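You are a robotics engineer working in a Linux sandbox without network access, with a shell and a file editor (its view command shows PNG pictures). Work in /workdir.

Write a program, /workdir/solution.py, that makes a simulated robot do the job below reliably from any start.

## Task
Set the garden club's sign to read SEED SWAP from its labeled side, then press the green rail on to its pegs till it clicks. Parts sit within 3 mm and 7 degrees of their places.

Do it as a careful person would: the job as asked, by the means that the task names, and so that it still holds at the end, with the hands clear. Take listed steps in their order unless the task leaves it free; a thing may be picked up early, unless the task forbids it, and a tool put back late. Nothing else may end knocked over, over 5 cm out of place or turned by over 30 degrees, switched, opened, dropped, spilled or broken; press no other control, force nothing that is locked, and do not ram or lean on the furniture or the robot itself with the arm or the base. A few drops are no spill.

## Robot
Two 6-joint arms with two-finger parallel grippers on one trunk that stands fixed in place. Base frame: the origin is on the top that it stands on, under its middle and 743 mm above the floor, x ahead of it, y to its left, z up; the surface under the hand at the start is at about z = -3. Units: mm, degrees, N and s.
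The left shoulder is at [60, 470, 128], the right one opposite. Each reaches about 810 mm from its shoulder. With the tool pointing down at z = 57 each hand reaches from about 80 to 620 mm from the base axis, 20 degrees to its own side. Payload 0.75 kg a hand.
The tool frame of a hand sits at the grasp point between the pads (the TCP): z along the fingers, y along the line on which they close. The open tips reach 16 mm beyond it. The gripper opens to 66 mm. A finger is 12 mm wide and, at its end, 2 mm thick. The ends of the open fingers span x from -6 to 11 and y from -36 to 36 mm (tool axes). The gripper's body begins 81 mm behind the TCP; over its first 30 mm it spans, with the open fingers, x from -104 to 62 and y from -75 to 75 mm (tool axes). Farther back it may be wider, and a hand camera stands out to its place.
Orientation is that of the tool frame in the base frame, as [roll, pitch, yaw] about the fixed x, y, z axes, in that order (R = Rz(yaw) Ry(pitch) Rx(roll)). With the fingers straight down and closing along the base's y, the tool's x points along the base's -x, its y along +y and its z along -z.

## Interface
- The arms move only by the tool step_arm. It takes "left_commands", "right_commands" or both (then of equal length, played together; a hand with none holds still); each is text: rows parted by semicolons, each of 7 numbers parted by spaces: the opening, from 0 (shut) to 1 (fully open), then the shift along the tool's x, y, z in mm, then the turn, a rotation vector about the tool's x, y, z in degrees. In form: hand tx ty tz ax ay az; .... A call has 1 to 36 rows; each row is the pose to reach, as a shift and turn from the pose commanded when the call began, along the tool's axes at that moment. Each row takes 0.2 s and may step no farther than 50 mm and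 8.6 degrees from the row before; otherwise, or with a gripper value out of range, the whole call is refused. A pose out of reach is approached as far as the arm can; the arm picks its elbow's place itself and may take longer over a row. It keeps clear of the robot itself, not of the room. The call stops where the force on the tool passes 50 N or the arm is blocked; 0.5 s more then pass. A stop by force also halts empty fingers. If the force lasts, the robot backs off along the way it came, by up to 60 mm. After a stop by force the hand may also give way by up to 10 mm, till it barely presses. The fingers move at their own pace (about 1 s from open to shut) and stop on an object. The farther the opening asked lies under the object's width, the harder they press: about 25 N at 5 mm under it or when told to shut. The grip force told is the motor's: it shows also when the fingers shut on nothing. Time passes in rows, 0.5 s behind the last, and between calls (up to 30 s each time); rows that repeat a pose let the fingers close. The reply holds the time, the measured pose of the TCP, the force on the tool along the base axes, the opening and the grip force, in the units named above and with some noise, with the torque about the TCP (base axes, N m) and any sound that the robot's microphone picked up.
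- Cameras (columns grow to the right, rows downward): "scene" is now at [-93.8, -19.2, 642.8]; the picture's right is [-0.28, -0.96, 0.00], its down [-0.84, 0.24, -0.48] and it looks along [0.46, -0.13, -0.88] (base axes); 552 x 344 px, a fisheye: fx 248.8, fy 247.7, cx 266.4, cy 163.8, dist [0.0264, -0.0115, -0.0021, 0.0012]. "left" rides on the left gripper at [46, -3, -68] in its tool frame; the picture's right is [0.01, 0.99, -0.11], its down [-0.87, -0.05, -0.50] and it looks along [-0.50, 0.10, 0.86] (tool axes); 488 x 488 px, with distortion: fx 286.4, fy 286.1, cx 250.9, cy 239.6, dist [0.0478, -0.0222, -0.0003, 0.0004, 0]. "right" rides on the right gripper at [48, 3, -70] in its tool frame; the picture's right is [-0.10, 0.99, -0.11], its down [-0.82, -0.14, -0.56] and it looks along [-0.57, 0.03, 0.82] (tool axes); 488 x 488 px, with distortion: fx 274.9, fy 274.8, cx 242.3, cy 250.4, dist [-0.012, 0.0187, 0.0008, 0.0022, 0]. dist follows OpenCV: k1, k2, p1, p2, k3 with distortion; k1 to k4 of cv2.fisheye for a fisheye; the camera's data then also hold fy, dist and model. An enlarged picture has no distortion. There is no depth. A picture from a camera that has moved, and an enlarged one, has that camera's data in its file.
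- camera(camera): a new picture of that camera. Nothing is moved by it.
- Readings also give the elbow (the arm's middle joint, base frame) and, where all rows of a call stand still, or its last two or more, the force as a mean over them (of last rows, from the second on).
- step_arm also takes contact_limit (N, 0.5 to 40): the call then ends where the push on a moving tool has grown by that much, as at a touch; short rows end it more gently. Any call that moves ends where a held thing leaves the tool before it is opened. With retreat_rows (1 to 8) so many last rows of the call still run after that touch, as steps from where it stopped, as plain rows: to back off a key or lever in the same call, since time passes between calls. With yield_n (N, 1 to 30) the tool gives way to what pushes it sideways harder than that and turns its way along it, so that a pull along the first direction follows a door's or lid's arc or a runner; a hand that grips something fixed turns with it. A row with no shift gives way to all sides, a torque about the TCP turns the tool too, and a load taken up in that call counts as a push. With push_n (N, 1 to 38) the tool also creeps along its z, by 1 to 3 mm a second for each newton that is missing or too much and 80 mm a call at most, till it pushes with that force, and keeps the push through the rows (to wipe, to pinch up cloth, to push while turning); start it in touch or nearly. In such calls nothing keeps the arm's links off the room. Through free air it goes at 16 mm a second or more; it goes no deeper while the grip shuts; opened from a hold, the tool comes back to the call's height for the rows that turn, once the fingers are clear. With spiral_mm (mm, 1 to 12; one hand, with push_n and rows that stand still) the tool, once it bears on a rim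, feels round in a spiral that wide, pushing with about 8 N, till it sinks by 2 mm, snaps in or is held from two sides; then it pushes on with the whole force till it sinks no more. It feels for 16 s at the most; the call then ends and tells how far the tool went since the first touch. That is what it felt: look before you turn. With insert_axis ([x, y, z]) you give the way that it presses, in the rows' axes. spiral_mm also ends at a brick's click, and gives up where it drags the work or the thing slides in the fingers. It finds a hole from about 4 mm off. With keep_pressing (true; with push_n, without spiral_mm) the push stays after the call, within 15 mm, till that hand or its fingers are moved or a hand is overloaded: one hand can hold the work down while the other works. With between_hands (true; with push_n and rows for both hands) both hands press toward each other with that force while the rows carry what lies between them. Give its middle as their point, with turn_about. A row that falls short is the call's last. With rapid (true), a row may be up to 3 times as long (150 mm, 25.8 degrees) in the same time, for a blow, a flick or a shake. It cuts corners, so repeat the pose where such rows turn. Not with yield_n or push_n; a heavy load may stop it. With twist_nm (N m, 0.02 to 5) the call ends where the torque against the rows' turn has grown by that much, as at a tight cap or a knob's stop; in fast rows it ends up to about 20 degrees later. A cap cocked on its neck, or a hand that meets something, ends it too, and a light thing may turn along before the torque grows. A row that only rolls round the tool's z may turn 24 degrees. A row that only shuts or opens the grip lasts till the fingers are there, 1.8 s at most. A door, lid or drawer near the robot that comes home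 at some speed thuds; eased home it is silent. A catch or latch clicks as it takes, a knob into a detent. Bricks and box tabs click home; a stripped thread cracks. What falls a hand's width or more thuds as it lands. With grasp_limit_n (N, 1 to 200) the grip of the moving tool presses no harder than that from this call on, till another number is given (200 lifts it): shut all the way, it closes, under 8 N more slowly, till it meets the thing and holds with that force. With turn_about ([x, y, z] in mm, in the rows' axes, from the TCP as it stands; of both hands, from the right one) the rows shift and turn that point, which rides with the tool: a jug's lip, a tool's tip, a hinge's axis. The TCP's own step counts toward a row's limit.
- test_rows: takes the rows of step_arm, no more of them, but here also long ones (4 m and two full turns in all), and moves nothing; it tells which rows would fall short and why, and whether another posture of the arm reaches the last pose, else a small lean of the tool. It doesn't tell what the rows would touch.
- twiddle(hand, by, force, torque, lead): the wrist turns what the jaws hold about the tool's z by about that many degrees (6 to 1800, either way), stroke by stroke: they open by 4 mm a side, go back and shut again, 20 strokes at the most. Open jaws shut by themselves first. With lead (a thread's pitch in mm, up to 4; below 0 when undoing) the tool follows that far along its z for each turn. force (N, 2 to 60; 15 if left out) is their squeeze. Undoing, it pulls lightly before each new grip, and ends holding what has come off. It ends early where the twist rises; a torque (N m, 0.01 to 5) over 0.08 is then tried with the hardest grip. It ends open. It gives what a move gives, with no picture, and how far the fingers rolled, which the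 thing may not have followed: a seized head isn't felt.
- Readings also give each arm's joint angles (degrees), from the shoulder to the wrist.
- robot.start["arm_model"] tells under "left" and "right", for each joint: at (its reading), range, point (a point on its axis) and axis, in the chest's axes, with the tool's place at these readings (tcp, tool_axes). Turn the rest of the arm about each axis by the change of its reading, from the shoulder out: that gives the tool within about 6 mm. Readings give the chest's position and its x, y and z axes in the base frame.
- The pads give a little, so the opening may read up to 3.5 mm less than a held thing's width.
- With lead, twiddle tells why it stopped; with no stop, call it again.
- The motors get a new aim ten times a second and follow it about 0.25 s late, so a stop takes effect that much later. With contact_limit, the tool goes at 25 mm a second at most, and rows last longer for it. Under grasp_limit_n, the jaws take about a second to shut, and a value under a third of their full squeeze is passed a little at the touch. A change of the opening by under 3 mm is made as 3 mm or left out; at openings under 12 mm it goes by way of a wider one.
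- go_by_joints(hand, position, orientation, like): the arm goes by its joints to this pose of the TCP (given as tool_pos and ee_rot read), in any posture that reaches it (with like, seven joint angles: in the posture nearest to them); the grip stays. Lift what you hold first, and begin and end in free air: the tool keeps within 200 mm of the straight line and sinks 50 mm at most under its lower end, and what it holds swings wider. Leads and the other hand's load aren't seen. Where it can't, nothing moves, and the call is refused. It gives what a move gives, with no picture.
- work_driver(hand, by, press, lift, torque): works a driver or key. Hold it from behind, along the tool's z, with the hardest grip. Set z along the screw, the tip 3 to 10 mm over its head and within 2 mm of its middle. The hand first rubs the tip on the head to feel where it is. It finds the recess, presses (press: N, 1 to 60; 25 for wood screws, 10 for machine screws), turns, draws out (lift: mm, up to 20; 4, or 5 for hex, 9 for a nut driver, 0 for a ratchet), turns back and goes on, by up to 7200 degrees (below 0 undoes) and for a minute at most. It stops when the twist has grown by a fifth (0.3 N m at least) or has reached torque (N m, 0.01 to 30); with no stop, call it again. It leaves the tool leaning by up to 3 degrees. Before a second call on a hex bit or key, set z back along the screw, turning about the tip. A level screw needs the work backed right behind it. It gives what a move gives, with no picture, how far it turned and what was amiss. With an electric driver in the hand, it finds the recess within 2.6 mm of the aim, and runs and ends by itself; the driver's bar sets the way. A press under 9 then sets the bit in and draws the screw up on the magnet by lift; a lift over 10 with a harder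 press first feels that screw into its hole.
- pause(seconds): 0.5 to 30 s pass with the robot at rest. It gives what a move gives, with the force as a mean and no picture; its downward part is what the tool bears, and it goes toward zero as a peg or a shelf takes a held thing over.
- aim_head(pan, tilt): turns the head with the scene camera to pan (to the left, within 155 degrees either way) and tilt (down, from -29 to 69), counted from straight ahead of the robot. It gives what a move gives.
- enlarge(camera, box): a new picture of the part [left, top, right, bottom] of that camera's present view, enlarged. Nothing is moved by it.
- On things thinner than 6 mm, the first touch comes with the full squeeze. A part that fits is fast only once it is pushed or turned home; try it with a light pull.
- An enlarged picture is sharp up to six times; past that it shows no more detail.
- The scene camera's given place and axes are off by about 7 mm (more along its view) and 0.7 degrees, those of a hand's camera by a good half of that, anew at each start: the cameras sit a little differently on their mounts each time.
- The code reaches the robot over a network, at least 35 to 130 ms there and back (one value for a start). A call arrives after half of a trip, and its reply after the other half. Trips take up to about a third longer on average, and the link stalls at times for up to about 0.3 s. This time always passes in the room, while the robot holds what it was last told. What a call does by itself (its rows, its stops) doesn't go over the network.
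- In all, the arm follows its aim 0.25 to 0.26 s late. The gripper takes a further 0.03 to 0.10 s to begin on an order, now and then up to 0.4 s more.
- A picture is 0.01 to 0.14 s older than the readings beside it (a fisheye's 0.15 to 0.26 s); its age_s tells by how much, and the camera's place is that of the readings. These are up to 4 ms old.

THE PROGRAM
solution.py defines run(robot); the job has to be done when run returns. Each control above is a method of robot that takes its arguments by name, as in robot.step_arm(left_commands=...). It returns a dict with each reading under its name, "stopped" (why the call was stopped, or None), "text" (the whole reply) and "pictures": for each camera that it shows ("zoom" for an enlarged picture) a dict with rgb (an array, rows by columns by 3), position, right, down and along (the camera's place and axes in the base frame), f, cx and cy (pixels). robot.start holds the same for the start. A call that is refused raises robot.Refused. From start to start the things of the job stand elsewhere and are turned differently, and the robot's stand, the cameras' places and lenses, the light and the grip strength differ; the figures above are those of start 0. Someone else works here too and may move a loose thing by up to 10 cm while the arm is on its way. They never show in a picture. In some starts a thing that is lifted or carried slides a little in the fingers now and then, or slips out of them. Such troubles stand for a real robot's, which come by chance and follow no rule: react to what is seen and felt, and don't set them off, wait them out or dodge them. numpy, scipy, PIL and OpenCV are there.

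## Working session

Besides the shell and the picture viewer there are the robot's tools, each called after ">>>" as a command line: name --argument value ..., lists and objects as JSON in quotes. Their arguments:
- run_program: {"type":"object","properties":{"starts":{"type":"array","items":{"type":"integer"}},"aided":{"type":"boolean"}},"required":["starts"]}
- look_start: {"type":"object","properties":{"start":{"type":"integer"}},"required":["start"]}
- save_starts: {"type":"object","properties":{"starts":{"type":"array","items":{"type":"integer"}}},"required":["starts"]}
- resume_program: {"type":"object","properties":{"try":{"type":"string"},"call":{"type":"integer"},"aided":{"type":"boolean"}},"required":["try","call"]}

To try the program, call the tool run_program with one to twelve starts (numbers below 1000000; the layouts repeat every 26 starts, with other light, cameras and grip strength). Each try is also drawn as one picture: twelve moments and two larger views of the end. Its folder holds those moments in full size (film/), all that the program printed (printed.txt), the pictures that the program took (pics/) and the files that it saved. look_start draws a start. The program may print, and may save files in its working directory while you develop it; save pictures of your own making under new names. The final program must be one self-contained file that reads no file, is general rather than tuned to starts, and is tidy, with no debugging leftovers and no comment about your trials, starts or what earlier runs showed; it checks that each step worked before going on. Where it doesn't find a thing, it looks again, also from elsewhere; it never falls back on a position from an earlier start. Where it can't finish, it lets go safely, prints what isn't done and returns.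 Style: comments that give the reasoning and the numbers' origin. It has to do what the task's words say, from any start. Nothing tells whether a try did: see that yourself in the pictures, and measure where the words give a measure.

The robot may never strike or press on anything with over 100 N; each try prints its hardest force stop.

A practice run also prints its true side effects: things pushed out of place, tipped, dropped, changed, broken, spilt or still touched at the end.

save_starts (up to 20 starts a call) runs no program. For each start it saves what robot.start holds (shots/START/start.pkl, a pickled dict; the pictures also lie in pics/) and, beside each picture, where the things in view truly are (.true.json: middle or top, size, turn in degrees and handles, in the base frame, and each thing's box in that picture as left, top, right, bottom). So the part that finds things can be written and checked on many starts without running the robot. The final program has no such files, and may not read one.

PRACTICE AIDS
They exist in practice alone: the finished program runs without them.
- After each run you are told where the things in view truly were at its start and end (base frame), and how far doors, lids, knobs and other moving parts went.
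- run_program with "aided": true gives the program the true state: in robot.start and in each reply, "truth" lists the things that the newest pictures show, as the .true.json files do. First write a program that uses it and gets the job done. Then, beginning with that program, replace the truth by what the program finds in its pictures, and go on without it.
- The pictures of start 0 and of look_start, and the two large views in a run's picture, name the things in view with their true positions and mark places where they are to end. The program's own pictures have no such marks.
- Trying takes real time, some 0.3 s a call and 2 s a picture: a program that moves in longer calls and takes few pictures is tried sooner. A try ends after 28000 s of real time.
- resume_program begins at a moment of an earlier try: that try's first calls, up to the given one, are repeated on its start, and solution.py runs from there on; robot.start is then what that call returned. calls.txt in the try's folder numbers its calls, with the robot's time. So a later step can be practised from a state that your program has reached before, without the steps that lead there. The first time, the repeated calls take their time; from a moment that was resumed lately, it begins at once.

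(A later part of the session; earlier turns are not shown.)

View /workdir/tmp/a.png

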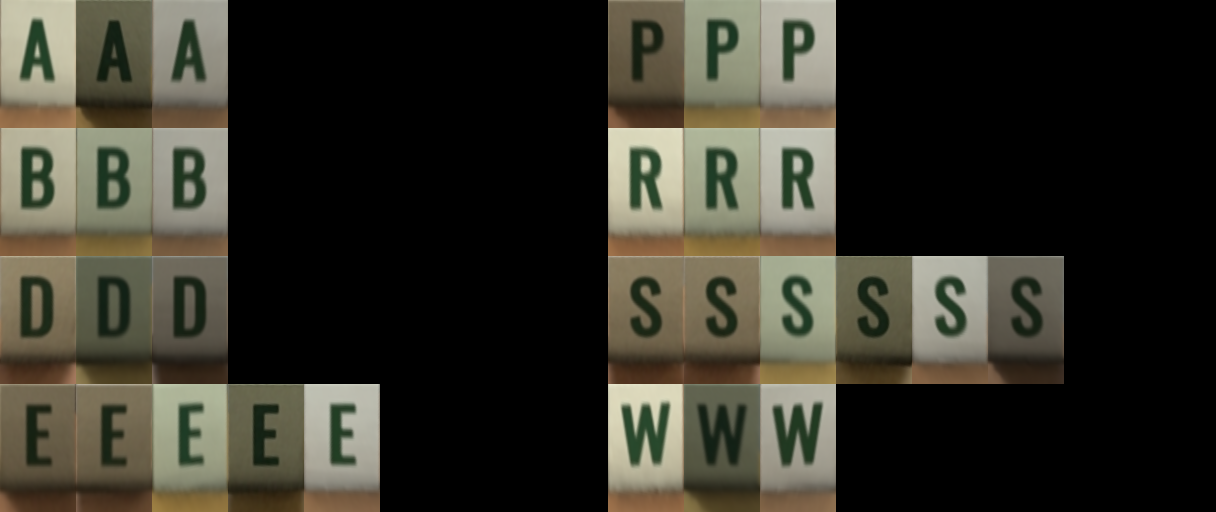

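```bash
cd /workdir && ls -la . src dev runs tmp | head -150 && cat src/10_geom.py
```

```text
.:
total 80
drwxr-xr-x  9 agent agent  4096 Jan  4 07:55 .
drwxr-xr-x 22 root  root   4096 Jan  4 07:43 ..
drwxr-xr-x  2 agent agent  4096 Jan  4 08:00 dev
drwxr-xr-x  2 agent agent  4096 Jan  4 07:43 pics
drwxr-xr-x  8 agent agent  4096 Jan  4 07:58 runs
drwxr-xr-x 18 agent agent  4096 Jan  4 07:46 shots
-rw-r--r--  1 agent agent 42198 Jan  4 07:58 solution.py
drwxr-xr-x  2 agent agent  4096 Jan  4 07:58 src
drwxr-xr-x  3 agent agent  4096 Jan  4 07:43 start0
drwxr-xr-x  2 agent agent  4096 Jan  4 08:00 tmp

dev:
total 60
drwxr-xr-x 2 agent agent 4096 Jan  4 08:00 .
drwxr-xr-x 9 agent agent 4096 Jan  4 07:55 ..
-rw-r--r-- 1 agent agent 2039 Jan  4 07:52 an1.py
-rw-r--r-- 1 agent agent 1173 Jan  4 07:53 an2.py
-rw-r--r-- 1 agent agent 1767 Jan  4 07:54 an3.py
-rw-r--r-- 1 agent agent 2298 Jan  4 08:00 ba.py
-rw-r--r-- 1 agent agent 1826 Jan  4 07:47 explore_lib.py
-rw-r--r-- 1 agent agent 3077 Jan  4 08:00 hooks.py
-rwxr-xr-x 1 agent agent  271 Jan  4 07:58 mk.sh
-rw-r--r-- 1 agent agent  919 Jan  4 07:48 mont.py
-rw-r--r-- 1 agent agent 1307 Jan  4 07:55 t1.py
-rw-r--r-- 1 agent agent 1901 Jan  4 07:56 t2.py
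-rw-r--r-- 1 agent agent  976 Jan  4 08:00 t3.py
-rw-r--r-- 1 agent agent 2906 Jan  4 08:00 vt.py
-rw-r--r-- 1 agent agent 1995 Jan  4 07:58 x1.py

runs:
total 32
drwxr-xr-x 8 agent agent 4096 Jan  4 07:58 .
drwxr-xr-x 9 agent agent 4096 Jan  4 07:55 ..
drwxr-xr-x 3 agent agent 4096 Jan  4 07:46 002_start1
drwxr-xr-x 4 agent agent 4096 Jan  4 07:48 003_start0
drwxr-xr-x 4 agent agent 4096 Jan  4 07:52 004_start0
drwxr-xr-x 4 agent agent 4096 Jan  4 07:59 005_start0
drwxr-xr-x 4 agent agent 4096 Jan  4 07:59 005_start3
drwxr-xr-x 4 agent agent 4096 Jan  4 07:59 005_start5

src:
total 52
drwxr-xr-x 2 agent agent  4096 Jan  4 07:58 .
drwxr-xr-x 9 agent agent  4096 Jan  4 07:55 ..
-rw-r--r-- 1 agent agent  2106 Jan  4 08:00 10_geom.py
-rw-r--r-- 1 agent agent 16634 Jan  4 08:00 20_vision.py
-rw-r--r-- 1 agent agent  6985 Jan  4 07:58 30_world.py
-rw-r--r-- 1 agent agent 11692 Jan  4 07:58 40_arm.py

tmp:
total 13740
drwxr-xr-x 2 agent agent    4096 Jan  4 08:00 .
drwxr-xr-x 9 agent agent    4096 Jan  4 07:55 ..
-rw-r--r-- 1 agent agent  340184 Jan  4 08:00 a.png
-rw-r--r-- 1 agent agent 3002302 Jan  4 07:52 b.png
-rw-r--r-- 1 agent agent 3617889 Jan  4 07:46 g0.png
-rw-r--r-- 1 agent agent 3705001 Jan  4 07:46 g1.png
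-rw-r--r-- 1 agent agent 3386864 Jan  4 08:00 letters.pkl
import cv2
import numpy as np
from scipy.optimize import linear_sum_assignment
from scipy.spatial.transform import Rotation

# ---------------------------------------------------------------- the parts
# Sizes in mm, as measured in close pictures. All parts of a set are larger or
# smaller by one common factor, which the program measures (World.scale).
# Each part's frame: origin in the middle of its underside, x along it, z up.
# A tile's letter and the stand's label are on the side that faces -y.
TEXT = "SEEDSWAP"
TILE = (38.0, 8.0, 64.0)
STAND = (420.0, 72.0, 27.8)
HOLDER = (290.0, 56.0, 20.0)
RAIL = (420.0, 22.0, 18.0)
POST = (17.7, 19.8, 81.0)
STAND_SLOTS = (-159, -117, -75, -33, 33, 75, 117, 159)
HOLDER_SLOTS = (-112, -56, 0, 56, 112)
SLOT = (39.1, 9.0)
FOOT = 0.7      # rounded lower edges show this far over the top
STAND_FLOOR, HOLDER_FLOOR = 16.0, 8.0      # height of the slots' bottoms
PEG_X, PEG_TOP, PEG_RADIUS = 198.0, 93.0, 4.0
HOLE_RADIUS = 4.4

TABLE, WOOD, IVORY, GREEN, DARK = range(5)   # what a surface looks like
UP = np.array([0.0, 0.0, 1.0])


# ------------------------------------------------------------------- poses
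def pose(shift=(0, 0, 0), turn=(0, 0, 0)):
    """4x4 pose from a shift and a rotation vector in degrees."""
    T = np.eye(4)
    T[:3, :3] = cv2.Rodrigues(np.radians(np.array(turn, float)))[0]
    T[:3, 3] = shift
    return T


def inv(T):
    out = np.eye(4)
    out[:3, :3] = T[:3, :3].T
    out[:3, 3] = -T[:3, :3].T @ T[:3, 3]
    return out


def apply(T, points):
    return np.asarray(points, float) @ T[:3, :3].T + T[:3, 3]


def twist(T):
    """Shift and rotation vector (degrees) of a pose: the inverse of pose()."""
    return np.r_[T[:3, 3], Rotation.from_matrix(T[:3, :3]).as_rotvec(degrees=True)]


def gap(A, B):
    """Shift and turn, along the base axes, that take pose A to pose B."""
    return np.r_[B[:3, 3] - A[:3, 3], twist(B @ inv(A))[3:]]


def raised(T, height):
    return pose(height * UP) @ T


def norm(v):
    return np.linalg.norm(v, axis=-1)


def yaw_of(T):
    return np.degrees(np.arctan2(T[1, 0], T[0, 0]))
```

```bash
cd /workdir && cat src/20_vision.py
```

```text
# --------------------------------------------------------- the scene's model
class Frame:
    """A pose that rides on a parent frame; it may carry a shape."""

    def __init__(self, local=None, parent=None):
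        self.local = np.eye(4) if local is None else local
        self.parent = parent
        self.boxes = []      # (low corner, high corner, material)
        self.edges = np.zeros((0, 8))   # a point each mm: place, tangent, edge number, is a rim
        self.size = 1.0

    @property
    def world(self):
        return self.local if self.parent is None else self.parent.world @ self.local

    def rides_on(self, other):
        return self is other or (self.parent is not None and self.parent.rides_on(other))

    def attach(self, parent):
        """Changes the parent and keeps the pose."""
        self.local = self.world if parent is None else inv(parent.world) @ self.world
        self.parent = parent

    def point(self, *xyz):
        return apply(self.world, np.array(xyz, float) * self.size)

    def add_edge(self, a, b, rim=False):
        """A rim has something dark on its left, seen from the frame's +z."""
        a, b = np.array(a, float), np.array(b, float)
        length = norm(b - a)
        margin = min(1.5, length / 2)     # corners are rounded and blurred
        steps = np.linspace(margin, length - margin, max(1, int(length - 2 * margin) + 1))
        tangent = (b - a) / length
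        rest = np.tile([*tangent, len(self.edges), rim], (len(steps), 1))
        self.edges = np.vstack([self.edges, np.c_[a + steps[:, None] * tangent, rest]])

    def add_box(self, size, material, x=0.0, bottom=0.0):
        low = np.array([x - size[0] / 2, -size[1] / 2, bottom])
        high = np.array([x + size[0] / 2, size[1] / 2, size[2]])
        self.boxes.append((low, high, material))
        for corner in np.ndindex(2, 2, 2):
            for axis in range(3):
                if not corner[axis]:
                    a = np.where(corner, high, low)
                    self.add_edge(a, np.where(np.arange(3) == axis, high, a))

    def add_opening(self, outline, z):
        """A slot or hole in a top face; its outline runs anticlockwise."""
        for a, b in zip(outline, np.roll(outline, -1, axis=0)):
            self.add_edge([*a, z], [*b, z], rim=True)


class Rack(Frame):
    """The stand or a holder: a wooden bar with a row of slots."""

    def __init__(self, is_stand):
        super().__init__()
        self.is_stand = is_stand
        self.dims = STAND if is_stand else HOLDER
        self.slots = STAND_SLOTS if is_stand else HOLDER_SLOTS
        self.floor = STAND_FLOOR if is_stand else HOLDER_FLOOR
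        self.tiles = [None] * len(self.slots)
        self.add_box(self.dims, WOOD, bottom=FOOT)
        corners = np.array([[-1, -1], [1, -1], [1, 1], [-1, 1]]) * np.array(SLOT) / 2
        for x in self.slots:
            self.add_opening(corners + [x, 0], self.dims[2])
        if is_stand:
            for x in (-PEG_X, PEG_X):
                self.add_box(POST, WOOD, x, bottom=STAND[2])

    def seat(self, slot, turned=False):
        """Pose, in the rack's frame, of a tile that sits in this slot."""
        return pose(np.array([self.slots[slot], 0, self.floor]) * self.size, (0, 0, 180 * turned))

    def take(self, tile, slot, turned):
        self.tiles[slot] = tile
        tile.parent, tile.local = self, self.seat(slot, turned)
        tile.slot, tile.turned = slot, turned


class Tile(Frame):
    def __init__(self, size):
        super().__init__()
        self.size, self.dims = size, TILE
        self.letter, self.slot, self.turned = None, None, False
        self.add_box(TILE, IVORY)


class Rail(Frame):
    def __init__(self):
        super().__init__()
        self.dims = RAIL
        self.add_box(RAIL, GREEN, bottom=FOOT)
        angles = np.radians(np.arange(0, 360, 15))
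        for x in (-PEG_X, PEG_X):
            self.add_opening(np.c_[np.cos(angles), np.sin(angles)] * HOLE_RADIUS + [x, 0], RAIL[2])


def cast(bodies, origin, rays):
    """What rays meet first: distance, material, and a number for that face."""
    reach = np.full(len(rays), np.inf)
    material = np.full(len(rays), TABLE)
    face = np.zeros(len(rays), int)
    count = 0
    for body in bodies:
        T = inv(body.world)
        start, way = apply(T, origin), rays @ T[:3, :3].T + 1e-12
        for low, high, kind in body.boxes:
            count += 3
            a, b = (low * body.size - start) / way, (high * body.size - start) / way
            entries = np.minimum(a, b)
            entry = entries.max(1)
            hit = (entry < np.maximum(a, b).min(1)) & (entry > 0) & (entry < reach)
            reach[hit], material[hit], face[hit] = entry[hit], kind, count + entries.argmax(1)[hit]
    return reach, material, face


# ----------------------------------------------------------------- pictures
def camera_pose(picture):
    T = pose(picture["position"])
    axes = np.array([picture["right"], picture["down"], picture["along"]], float).T
    T[:3, :3] = Rotation.from_matrix(axes).as_matrix()
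    return T


def tints(rgb):
    """Brightness, warmth and greenness as logarithms, so that differences
    between them depend neither on the light nor on the camera's colour cast.
    The 12 added keeps the grain of dark pixels from counting as colour."""
    r, g, b = np.moveaxis(np.log(rgb + 12.0), -1, 0)
    return (r + g + b) / 3, r - (g + b) / 2, g - (2 * r + b) / 3


def lookup(image, uv):
    """Bilinear values of an image at pixel positions of any shape."""
    flat = np.clip(uv, -1e4, 1e4).reshape(-1, 2).astype(np.float32)
    rows = np.resize(flat, (len(flat) // 1000 + 1, 1000, 2))     # remap takes 32767 a side at most
    out = cv2.remap(image, rows, None, cv2.INTER_LINEAR, borderMode=cv2.BORDER_REPLICATE)
    return out.reshape(-1, *image.shape[2:])[:len(flat)].reshape(uv.shape[:-1] + image.shape[2:])


class View:
    """A picture without distortion, and the frame of its camera."""

    def __init__(self, picture, frame):
        self.frame = frame
        self.rgb = cv2.GaussianBlur(np.asarray(picture["rgb"], np.float32), (0, 0), 0.7)
        self.f, self.centre = picture["f"], np.array([picture["cx"], picture["cy"]])
        self.clear = np.zeros(self.rgb.shape[:2], np.float32)     # 0 where the robot hides things
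        self.clear[3:-3, 3:-3] = 1

    @property
    def eye(self):
        return self.frame.world[:3, 3]

    def project(self, points):
        """Pixel positions and depths of points in the base frame."""
        c = apply(inv(self.frame.world), points)
        return c[..., :2] / np.maximum(c[..., 2:], 1e-3) * self.f + self.centre, c[..., 2]

    def rays(self, uv):
        d = np.c_[(uv - self.centre) / self.f, np.ones(len(uv))] @ self.frame.world[:3, :3].T
        return d / norm(d)[:, None]

    def on_level(self, uv, z):
        d = self.rays(uv)
        return self.eye + d * ((z - self.eye[2]) / np.minimum(d[:, 2], -1e-3))[:, None]

    def shows(self, uv):
        return lookup(self.clear, uv) > 0.99

    def colours(self, points):
        return lookup(self.rgb, self.project(points)[0])

    def maps(self):
        """How surely each pixel is wood and green, from 0 to 1. The grey top
        is the least coloured large area, so it tells the colour cast."""
        _, warm, green = tints(cv2.GaussianBlur(self.rgb, (0, 0), 1.0))
        seen = self.clear > 0
        seen &= green < np.percentile(green[seen], 50) + 0.25
        grey = seen & (warm < np.percentile(warm[seen], 25) + 0.04)
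        warm0 = np.clip(np.median(warm[grey]), -0.15, 0.15)
        green0 = np.clip(np.median(green[grey]), -0.1, 0.1)
        return np.clip((warm - warm0 - 0.1) / 0.12, 0, 1), np.clip((green - green0 - 0.12) / 0.12, 0, 1)


# --------------------------------------------------- fitting model to picture
class Matches:
    """Points on the model's edges that a view should show, and where the
    picture has an edge of the right kind within `reach` pixels of each."""

    def __init__(self, view, bodies, reach):
        self.view, self.bodies = view, bodies
        self.owner = np.concatenate([np.full(len(b.edges), i) for i, b in enumerate(bodies)])
        self.local = np.vstack([b.edges[:, :3] * b.size for b in bodies])
        tangent = np.vstack([b.edges[:, 3:6] @ b.world[:3, :3].T for b in bodies])
        edge, rim = np.vstack([b.edges[:, 6:] for b in bodies]).T
        points = self.points()
        uv, depth = view.project(points)
        along = view.project(points + tangent)[0] - uv
        # One point every 4 pixels; an edge seen end-on is of no use.
        step = np.minimum(norm(along), 4.0)
        keep = np.diff(np.floor(np.cumsum(step) / 4.0), prepend=0) > 0
        keep &= (depth > 15) & (step > 0.1) & view.shows(uv)
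        k = np.flatnonzero(keep)
        rays = points[k] - view.eye
        k = k[cast(bodies, view.eye, rays / norm(rays)[:, None])[0] > norm(rays) - 0.3]
        self.owner, self.local, uv, rim = self.owner[k], self.local[k], uv[k], rim[k] > 0
        self.edge = edge[k]
        along = along[k] / norm(along[k])[:, None]
        self.normal = np.c_[along[:, 1], -along[:, 0]]

        # What lies on either side, right at the edge and 3 pixels off.
        sides = [cast(bodies, view.eye, view.rays(uv + d * self.normal)) for d in (-3, -0.2, 0.2, 3)]
        before, after = sides[1][1], np.where(rim, DARK, sides[2][1])
        crease = before == after
        plain = (sides[0][1] == sides[1][1]) & (sides[3][1] == sides[2][1])
        alone = (sides[0][2] == sides[1][2]) & (sides[3][2] == sides[2][2])
        usable = np.where(crease, alone & (reach <= 6), plain)
        for d in (-reach, reach):
            usable &= view.shows(uv + d * self.normal)
        self.outline = usable & ~crease
        self.trust = np.where(alone, 1.0, 0.5)     # a sliver of another face blurs the edge
        offset, strength = self._search(uv, along, before, after, reach)
        self.found = usable & (strength > 0)
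        self.uv = uv + offset[:, None] * self.normal

    def _search(self, uv, along, before, after, reach):
        d = np.arange(-reach - 4, reach + 5)
        line = uv[:, None] + d[None, :, None] * self.normal[:, None]
        rgb = sum(lookup(self.view.rgb, line + t * along[:, None]) for t in (-1.5, 0, 1.5)) / 3
        slope = norm(rgb[:, 4:-2] - rgb[:, 2:-4]) / 2
        light, warm, green = (t[:, 6:-2] - t[:, 2:-6] for t in tints(rgb))

        def towards(material):
            return ((after == material) * 1.0 - (before == material))[:, None]

        # The change of tint across the edge, in units of the least change that counts.
        change = np.abs(light) / 0.05
        change = np.where(towards(WOOD) != 0, towards(WOOD) * warm / 0.08, change)
        change = np.where(towards(GREEN) != 0, towards(GREEN) * green / 0.08, change)
        change = np.where(towards(DARK) != 0, -light / 0.12, change)
        left, mid, right = slope[:, :-2], slope[:, 1:-1], slope[:, 2:]
        score = ((mid >= left) & (mid > right) & (mid > 2) & (change > 1)) * np.sqrt(mid) * np.minimum(change, 3)
        score = score * (1 - 0.4 * (d[4:-4] / reach) ** 2)
        best = (np.arange(len(uv)), score.argmax(1))
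        between = 0.5 * (left - right)[best] / np.minimum((left - 2 * mid + right)[best], -1e-6)
        return d[4:-4][best[1]] + np.clip(between, -0.5, 0.5), score[best]

    def points(self):
        T = np.array([b.world for b in self.bodies])[self.owner]
        return np.einsum("nij,nj->ni", T[:, :3, :3], self.local) + T[:, :3, 3]

    def misses(self):
        return np.sum((self.uv - self.view.project(self.points())[0]) * self.normal, 1)

    def slopes(self, frames):
        """Pixels across each edge per mm and degree of each frame's own motion."""
        points, view = self.points(), self.view
        c = apply(inv(view.frame.world), points)
        pull = np.c_[self.normal, -np.sum(self.normal * c[:, :2], 1) / c[:, 2]] * (view.f / c[:, 2:])
        pull = pull @ view.frame.world[:3, :3].T
        blocks = []
        for frame in frames:
            moves = np.array([b.rides_on(frame) * 1.0 - view.frame.rides_on(frame) for b in self.bodies])
            T = frame.world
            g = pull @ T[:3, :3] * moves[self.owner, None]
            blocks += [g, np.radians(np.cross(apply(inv(T), points), g))]
        return np.hstack(blocks)


class Fit:
    """Moves frames till the model's edges lie on those of the pictures.
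    `free` gives for each frame how far it may be off, in mm and degrees along
    and about its own axes."""

    def __init__(self, views, bodies, free, reaches=(12, 6, 3, 3)):
        self.frames = list(free)
        self.bodies = bodies
        start = [frame.local for frame in self.frames]
        self.spread = np.concatenate([free[frame] for frame in self.frames]).astype(float)
        x = np.zeros(len(self.spread))       # in units of the spreads
        for reach in reaches:
            self.matches = [Matches(view, bodies, reach) for view in views]
            for tolerance in (reach / 2, reach / 3, reach / 5, reach / 5):
                self.information, pull = np.eye(len(x)), -x
                for m in self.matches:
                    miss, J = m.misses(), m.slopes(self.frames) * self.spread
                    # Wrong matches lose their weight. Neighbouring points err
                    # alike, so each counts as good to a pixel only.
                    weight = m.found * m.trust / (1 + (miss / (1.5 * tolerance)) ** 2) ** 2 / max(1.0, tolerance) ** 2
                    self.information = self.information + J.T @ (J * weight[:, None])
                    pull = pull + J.T @ (weight * miss)
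                x = x + np.linalg.solve(self.information, pull)
                for frame, T, step in zip(self.frames, start, (x * self.spread).reshape(-1, 6)):
                    frame.local = T @ pose(step[:3], step[3:])
        # Short edges are the only ones that tell the place along a row, so
        # no edge counts for more than 5 points, however long it is.
        self.expected, self.met = np.zeros(len(bodies)), np.zeros(len(bodies))
        for m in self.matches:
            _, edge = np.unique(m.edge * len(bodies) + m.owner, return_inverse=True)
            share = m.outline * np.minimum(1, 5 / np.maximum(1, np.bincount(edge, m.outline)))[edge]
            np.add.at(self.expected, m.owner, share)
            np.add.at(self.met, m.owner, share * (m.found & (np.abs(m.misses()) < 1.5)))

    def support(self, *bodies):
        """Share and number of these bodies' outline points that lie on an edge."""
        k = [self.bodies.index(b) for b in bodies or self.bodies]
        return self.met[k].sum() / max(1.0, self.expected[k].sum()), self.met[k].sum()

    def doubt(self, frame):
        """Standard deviations left in a frame's pose."""
        k = 6 * self.frames.index(frame)
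        return (np.sqrt(np.diag(np.linalg.inv(self.information))) * self.spread)[k:k + 6]


def swing_to_match(view, bodies, span):
    """The turn of the camera, within `span` degrees about each axis, with which
    the model's wood and green best cover the picture's. Areas, unlike edges,
    can't be mistaken for their neighbours, so this comes before a Fit."""
    cell = 6
    margin = int(np.tan(np.radians(span)) * view.f * 1.3 / cell) + 1
    size = np.array(view.clear.shape[::-1]) // cell
    clear = cv2.resize(view.clear, size, interpolation=cv2.INTER_AREA) > 0.5
    seen = [clear * (2 * cv2.resize(m, size, interpolation=cv2.INTER_AREA) - 1) for m in view.maps()]
    seen = cv2.GaussianBlur(np.dstack(seen).astype(np.float32), (0, 0), 0.8)
    seen[[0, -1]], seen[:, [0, -1]] = 0, 0
    grid = np.stack(np.meshgrid(*(np.arange(-margin, n + margin, 1.5) for n in size)), -1).reshape(-1, 2)
    rays = view.rays((grid + 0.5) * cell)
    material = cast(bodies, view.eye, rays)[1]
    chosen = (material == WOOD) | (material == GREEN)
    rays, channel = rays[chosen] @ view.frame.world[:3, :3], (material[chosen] == GREEN) * 1
    best = np.zeros(3)
    if not len(rays):
        return best
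    for half, steps in ((span, 9), (span / 4, 5)):
        turns = best + np.array(list(np.ndindex(steps, steps, steps))) * (2 * half / (steps - 1)) - half
        c = rays @ Rotation.from_rotvec(turns, degrees=True).as_matrix()
        uv = (c[..., :2] / np.maximum(c[..., 2:], 0.05) * view.f + view.centre) / cell - 0.5
        score = lookup(seen, uv)[:, np.arange(len(rays)), channel].sum(1)
        best = turns[np.argmax(score - 0.01 * abs(score.max()) * (norm(turns) / span) ** 2)]
    return best
```

```bash
cd /workdir && cat src/30_world.py src/40_arm.py
```

```text
# ------------------------------------------- the table, by the scene camera
class Trouble(Exception):
    """A step did not work; the message says which."""


TOP_Z = -3.0     # the model's table top. Hands find their true height over it in their own pictures.
AREA = ((40, 640), (-580, 580))     # the top in front of the robot, in x and y


def enlarged(robot, name, lens, points, margin):
    """An undistorted picture round points given in the camera's frame."""
    radius = norm(points[:, :2]) + 1e-9
    angle = np.minimum(np.arctan2(radius, points[:, 2]), 1.4)
    reach = angle if lens.get("model") == "fisheye" else np.tan(angle)
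    uv = points[:, :2] * (reach / radius)[:, None] * lens["f"] + [lens["cx"], lens["cy"]]
    size = np.array(lens["rgb"].shape[1::-1])
    low = np.clip(uv.min(0) - margin, 0, size - 60)
    high = np.clip(uv.max(0) + margin, low + 60, size)
    return robot.enlarge(camera=name, box=[int(v) for v in (*low, *high)])["pictures"]["zoom"]


def corners(*bodies):
    return np.array([body.point(*np.where(corner, high, low))
                     for body in bodies for low, high, _ in body.boxes for corner in np.ndindex(2, 2, 2)])


def sliding(mm, degrees):
    """The freedom of a thing that stays flat on what it stands on."""
    return [mm, mm, 0, 0, 0, degrees]


class World:
    """Where the stand, the holders, the tiles and the rail are."""

    def __init__(self, robot):
        self.robot = robot
        self.lens = robot.start["pictures"]["scene"]
        self.eye = Frame()
        self.stand, self.holders, self.rail = Rack(True), [Rack(False), Rack(False)], Rail()
        self.racks = [self.stand] + self.holders
        self.tiles = []
        for holder in self.holders:
            for slot in range(len(holder.slots)):
                self.tiles.append(Tile(1.0))
                holder.take(self.tiles[-1], slot, False)
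        self.bodies = self.racks + [self.rail] + self.tiles

    @property
    def scale(self):
        return self.stand.size

    def family(self, body):
        return [b for b in self.bodies if b.rides_on(body)]

    def picture(self, points, margin=8):
        return enlarged(self.robot, "scene", self.lens, apply(inv(self.eye.world), points), margin)

    def overview(self):
        (near, far), (right, left) = AREA
        middle = (near + far) / 2
        return View(self.picture(np.array([[near, 0, 0], [far, 0, 0], [middle, right, 0], [middle, left, 0]]), 0), self.eye)

    def close_view(self, body):
        return View(self.picture(corners(*self.family(body))), self.eye)

    def find_bar(self, view, body, known):
        """Puts a body where a bar of its colour and size shows best, apart from
        the known bodies. Returns how well it shows (0 to 1) and its length."""
        cell = 4.0
        xs, ys = (np.arange(low, high, cell) for low, high in AREA)
        grid = np.stack(np.meshgrid(xs, ys, [TOP_Z + body.dims[2] / 2], indexing="ij"), -1)[:, :, 0]
        uv = view.project(grid)[0]
        taken = cast(known, view.eye, view.rays(uv.reshape(-1, 2)))[1].reshape(grid.shape[:2]) != TABLE
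        plan = (lookup(view.maps()[body is self.rail], uv) * view.shows(uv) * ~taken).astype(np.float32)
        length, width = body.dims[0] * body.size, body.dims[1] * body.size + 8     # a side face shows too
        span = np.arange(-62, 63) * cell
        best = (-np.inf,)
        for yaw in np.radians(np.arange(-180, 0, 2)):
            along = np.abs(span[:, None] * np.cos(yaw) + span * np.sin(yaw)) - length / 2
            across = np.abs(span * np.cos(yaw) - span[:, None] * np.sin(yaw)) - width / 2
            outside = np.maximum(along, across)
            kernel = ((outside <= 0) - 0.5 * ((outside > 0) & (outside < 12))) / np.sum(outside <= 0)
            score = cv2.filter2D(plan, -1, kernel.astype(np.float32), borderType=cv2.BORDER_CONSTANT)
            best = max(best, (score.max(), yaw, score.argmax()))
        found = pose([*grid.reshape(-1, 3)[best[2], :2], TOP_Z], (0, 0, np.degrees(best[1])))
        # Both ends look alike: keep the way round that is nearer the last known one.
        if found[:3, 0] @ body.world[:3, 0] < 0:
            found = found @ pose(turn=(0, 0, 180))
        body.parent, body.local = None, found
        spots = apply(inv(found), grid[plan > 0.5])
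        spots = spots[(np.abs(spots[:, 1]) < width / 2) & (np.abs(spots[:, 0]) < 0.6 * length), 0]
        if len(spots) < 20:
            return 0.0, length
        ends = np.percentile(spots, [2, 98])
        if body is self.rail and np.ptp(ends) > 0.8 * length:
            body.local = found @ pose([ends.mean(), 0, 0])
        return best[0], np.ptp(ends) / 0.96

    def rescale(self, factor):
        """Enlarges all parts alike, each about its own place."""
        for body in self.bodies:
            body.size *= factor
            if body.parent is not None:
                body.local[:3, 3] *= factor

    def fit_with_camera(self, views, spread, reaches):
        """Fits all parts together with the camera's tilt and distance. A picture
        can't tell a nearer camera from larger parts, so the camera's given
        place is kept and the difference goes into the parts' scale."""
        place = self.eye.world[:3, 3]
        rig = Frame(pose([250, 0, TOP_Z]))
        self.eye.attach(rig)
        free = {rig: [0, 0, 20, 0.5, 0.5, 0]}
        free.update({body: sliding(spread, spread / 3) for body in self.racks + [self.rail]})
        fit = Fit(views, self.bodies, free, reaches)
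        self.eye.attach(None)
        seen_from = self.eye.local[:3, 3].copy()
        factor = (place[2] - TOP_Z) / (seen_from[2] - TOP_Z)
        self.rescale(factor)
        for frame in self.racks + [self.rail, self.eye]:
            frame.local[:3, 3] = place + (frame.local[:3, 3] - seen_from) * factor
        return fit

    def survey(self):
        """Finds all parts. The hands have to be out of the way."""
        for pan, tilt in ((0, 60), (10, 54), (-10, 66)):
            self.robot.aim_head(pan=pan, tilt=tilt)
            self.eye.local = camera_pose(self.robot.camera(camera="scene")["pictures"]["scene"])
            view = self.overview()
            known = []
            for body in [self.rail] + self.racks:
                body.local = pose(turn=(0, 0, -90))      # its -y side towards the robot
                _, length = self.find_bar(view, body, known)
                if body is self.rail:
                    self.rescale(np.clip(length / RAIL[0], 0.9, 1.1) / self.scale)
                known += self.family(body)
            self.fit_with_camera([view], 10, (10, 6, 4, 3))
            views = [self.close_view(body) for body in self.racks + [self.rail]]
            fit = self.fit_with_camera(views, 4, (10, 6, 3, 3))
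            if all(fit.support(*self.family(body))[0] > 0.6 for body in self.racks + [self.rail]):
                return views
        raise Trouble("the stand, the two holders and the rail were not all found")


# ------------------------------------------------------------------ the arms
OPEN = 66.0
JOINTS = [0, 1, 3, 4, 5, 6]      # the third of the seven readings is a dummy
# Outline of an open finger as its own camera sees it, in the tool frame with y
# counted from the pad: rear edge, tip and front edge.
FINGER_EDGES = (((-7.3, 0, -20), (-1.1, 0, 17.4)), ((-1.1, 0, 17.4), (9, 0, 17.3)), ((9.3, 2, 16), (18.1, 12.7, -20)))
# Two hulls, a little too large, round the blade and the root of a finger.
FINGER_HULLS = (((-2.5, -1, 18.5), (10, -1, 18.5), (10, 3, 18.5), (-15, -1, -55), (25, -1, -45), (25, 23, -45), (-15, 23, -55)),
                ((31, -1, -47), (31, 45, -47), (-15, -1, -47), (-15, 45, -47), (31, -1, -62), (31, 45, -62), (-15, -1, -66)))
PAD = np.array([4.0, 0.0, 0.0])      # middle of the pads in the tool frame
TIP = PAD + [0, 0, 17]


def pointing_down(yaw, lean=0.0):
    """The tool's turn with the fingers down and its camera on the side that
    `yaw` points to. With a lean the fingers slant away from the camera."""
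    return pose(turn=(0, 0, yaw)) @ pose(turn=(180, 0, 0)) @ pose(turn=(0, -lean, 0))


class Arm:
    """One arm. Poses given to it are true ones, in the World's frame."""

    def __init__(self, robot, name):
        self.robot, self.name = robot, name
        self.side = 1 if name == "left" else -1
        start = robot.start
        model = start["arm_model"][name]
        chest = pose(start["chest position"])
        chest[:3, :3] = np.array(start["chest axes"]).T
        self.model_angles = np.array(model["at"])[JOINTS]
        self.limits = np.array(model["range"])[JOINTS]
        self.pivots = apply(chest, np.array(model["point"])[JOINTS])
        self.axes = np.array(model["axis"])[JOINTS] @ chest[:3, :3].T
        self.axes /= norm(self.axes)[:, None]
        self.model_tool = pose(apply(chest, model["tcp"]))
        self.model_tool[:3, :3] = Rotation.from_matrix(chest[:3, :3] @ np.array(model["tool_axes"]).T).as_matrix()

        self.reply = start
        self.angles = self.model_angles.copy()      # where the motors are
        self.aim = self.angles.copy()               # where they were last sent
        self.bend = np.zeros(6)                     # true angles less the motors', from the last picture
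        # Friction stops each joint short of its aim by these angles, going up
        # and going down. They are learnt anew in every free move.
        self.lag = np.array([[0.14, 0.7, 0.5, 0.3, 0.25, 0.17]] * 2)
        self.opening = OPEN
        self.lens = start["pictures"][name]
        self.hand = Frame(self.forward(self.angles)[0])
        self.eye = Frame(inv(self.hand.local) @ camera_pose(self.lens), self.hand)

    @property
    def pose(self):
        return self.hand.local

    @property
    def width(self):
        return self.reply[self.name + "_gripper_width"]

    def forward(self, angles):
        """The tool's pose, and its shift and turn per degree of each joint."""
        T, axes, pivots = np.eye(4), [], []
        for axis, pivot, angle in zip(self.axes, self.pivots, angles - self.model_angles):
            axes.append(T[:3, :3] @ axis)
            pivots.append(apply(T, pivot))
            turn = pose(turn=axis * angle)
            turn[:3, 3] = pivot - turn[:3, :3] @ pivot
            T = T @ turn
        T = T @ self.model_tool
        return T, np.hstack([np.radians(np.cross(axes, T[:3, 3] - pivots)), axes]).T

    def solve(self, goal, seed=None):
        """Joint angles for a pose, or None if it is out of reach."""
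        if seed is None:      # elbow up, the shoulder and the last joint turned roughly right
            def bearing(T):
                return np.degrees(np.arctan2(*(T[:3, 3] - self.pivots[0])[1::-1]))
            swing = bearing(goal) - bearing(self.model_tool)
            roll = self.model_angles[5] + self.side * (yaw_of(goal) - yaw_of(self.model_tool) - swing)
            angles = self.solve(goal, np.array([self.model_angles[0] - self.side * swing, 10, 85, 0, 85, roll]))
            return None if angles is None else (angles + 180) % 360 - 180
        angles = seed.astype(float)
        for _ in range(30):
            T, J = self.forward(angles)
            error = gap(T, goal)
            if np.abs(error).max() < 0.005:
                return angles
            step = np.linalg.solve(J.T @ J + 1e-4 * np.eye(6), J.T @ error)
            angles = angles + step / max(1.0, np.abs(step).max() / 20)
        return None

    def reaches(self, goal):
        """Whether a pose leaves every joint room for corrections and keeps
        the wrist and the elbow away from their straight positions."""
        angles = self.solve(goal)
        if angles is None:
            return False
        room = np.minimum(angles - self.limits[:, 0], self.limits[:, 1] - angles)
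        return bool(np.all(room > [5, 5, 20, 100, 6, 9]) and angles[4] > 20)

    def read(self, reply):
        self.reply = reply
        return np.array(reply[self.name + "_joint angles"])[JOINTS]

    def rows(self, aims):
        """The rows of step_arm for a list of joint aims."""
        origin = inv(self.forward(self.aim)[0])
        rows = [[self.opening / OPEN, *twist(origin @ self.forward(aim)[0])] for aim in aims]
        return "; ".join(" ".join(f"{v:.3f}" for v in row) for row in rows)

    def follow(self, aims, reply, free):
        """Keeps track of the joints. A joint moves only once its aim is farther
        off than its lag; readings come in steps of 0.1 degree, so they correct
        that reckoning only where it differs by more."""
        before = self.angles
        for aim in aims:
            self.angles = np.clip(self.angles, aim - self.lag[0], aim + self.lag[1])
        self.aim = aims[-1]
        expected, reading = self.angles, self.read(reply)
        self.angles = np.clip(expected, reading - 0.08, reading + 0.08)
        if free:
            for way, sign in enumerate((1, -1)):
                pulled = sign * (self.aim - expected) > self.lag[way] - 1e-6
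                self.lag[way] = np.where(pulled, np.clip(sign * (self.aim - self.angles), -0.5, 2.0), self.lag[way])
        self.hand.local = self.forward(self.angles + self.bend)[0]

    def send(self, aims, free=True):
        for first in range(0, len(aims), 36):
            part = aims[first:first + 36]
            reply = self.robot.step_arm(**{self.name + "_commands": self.rows(part)})
            self.follow(part, reply, free and not reply["stopped"])
            if reply["stopped"]:
                self.aim = self.angles.copy()
                raise Trouble(f"the {self.name} arm was stopped: {reply['stopped']}")

    def leading(self, path):
        """Aims that lead each joint by its lag, so that the joints keep to the path."""
        aims, aim, angles = [], self.aim, self.angles
        for goal in path:
            moves = np.abs(goal - angles) > 0.02
            aim = np.where(moves, goal + np.where(goal > angles, self.lag[0], -self.lag[1]), aim)
            angles = np.where(moves, goal, angles)
            aims.append(aim)
        return aims

    def line(self, goal, step):
        """Motor angles along the straight way to a pose, `step` mm apart at most."""
        way = gap(self.pose, goal)
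        count = int(max(norm(way[:3]) / step, norm(way[3:]) / 6)) + 1
        path, angles = [], self.angles + self.bend
        for share in np.arange(1, count + 1) / count:
            T = pose(turn=share * way[3:]) @ self.pose
            T[:3, 3] = self.pose[:3, 3] + share * way[:3]
            angles = self.solve(T, angles)
            if angles is None:
                raise Trouble(f"a place is out of the {self.name} arm's reach")
            path.append(np.clip(angles - self.bend, self.limits[:, 0] + 1, self.limits[:, 1] - 1))
        return path

    def move(self, goal, step=20.0, free=True):
        aims = self.leading(self.line(goal, step))
        self.send(aims + aims[-1:], free)

    def swing(self, goal):
        """Goes to a pose in free air: the tool along the straight line, its
        turn as the joints take it, so that the wrist goes the way it can."""
        first, last = self.angles + self.bend, self.solve(goal)
        if last is None:
            raise Trouble(f"a place is out of the {self.name} arm's reach")
        start = self.pose[:3, 3]
        turn = abs((last - first)[5] - (last - first)[0]) + np.degrees(norm(goal[:3, 2] - self.pose[:3, 2]))
        count = int(max(norm(goal[:3, 3] - start) / 30, turn / 6.5)) + 1
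        path = []
        for share in np.arange(1, count + 1) / count:
            between = first + share * (last - first)
            T = self.forward(between)[0]
            T[:3, 3] = start + share * (goal[:3, 3] - start)
            straight = self.solve(T, between)
            angles = between if straight is None else straight
            path.append(np.clip(angles - self.bend, self.limits[:, 0] + 1, self.limits[:, 1] - 1))
        aims = self.leading(path)
        self.send(aims + aims[-1:])

    def grip(self, opening):
        rows = 2 + int(abs(min(opening, OPEN) - self.width) / 15)     # the fingers take 1 s for their whole way
        self.opening = opening
        self.send([self.aim] * rows, free=False)

    @property
    def rest(self):
        """In front of its shoulder, where it hides nothing and leaves room for the other arm."""
        return pose([290, 500 * self.side, 260]) @ pointing_down(180)

    def go_to_rest(self):
        """This call takes a pose in the base frame, so afterwards the aim is known exactly."""
        turn = Rotation.from_matrix(self.rest[:3, :3]).as_euler("xyz", degrees=True)
        self.aim = self.solve(self.rest)
        reply = self.robot.go_by_joints(hand=self.name, position=self.rest[:3, 3].tolist(), orientation=turn.tolist(),
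                                        like=np.insert(self.aim, 2, 0).tolist())
        self.angles = self.read(reply)
        self.hand.local = self.forward(self.angles + self.bend)[0]

    def picture(self):
        height, width = self.lens["rgb"].shape[:2]
        return self.robot.enlarge(camera=self.name, box=[0, 0, width, height])["pictures"]["zoom"]

    def calibrate(self):
        """Finds where the camera truly sits, from the outline of the open fingers."""
        fingers = Frame(parent=self.hand)
        for side in (-1, 1):
            for edge in FINGER_EDGES:
                ends = (np.array(edge) + [0, self.width / 2, 0]) * [1, side, 1]
                fingers.add_edge(*ends[::-side], rim=True)
        view, given, results = View(self.picture(), self.eye), self.eye.local, []
        for shift in np.vstack([np.zeros(3), np.diag([4, 4, 7]), -np.diag([4, 4, 7])]):
            self.eye.local = given @ pose(shift)
            fit = Fit([view], [fingers], {self.eye: [4, 4, 6, 0.3, 0.3, 0.3]}, (24, 12, 6, 3))
            results.append((fit.support()[0], self.eye.local))
        share, found = max(results, key=lambda result: result[0])
        self.eye.local = found if share > 0.75 else given
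        return share > 0.75

    def view(self, points=None):
        """A picture, enlarged round some points if given, with the fingers masked."""
        picture = self.picture() if points is None else enlarged(
            self.robot, self.name, self.lens, apply(inv(self.eye.world), points), 25)
        view = View(picture, self.eye)
        for side in (-1, 1):
            for hull in FINGER_HULLS:
                uv = view.project(apply(self.pose, (np.array(hull) + [0, self.width / 2, 0]) * [1, side, 1]))[0]
                cv2.fillConvexPoly(view.clear, cv2.convexHull(np.clip(uv, -2e4, 2e4).astype(np.int32)), 0)
        return view
```

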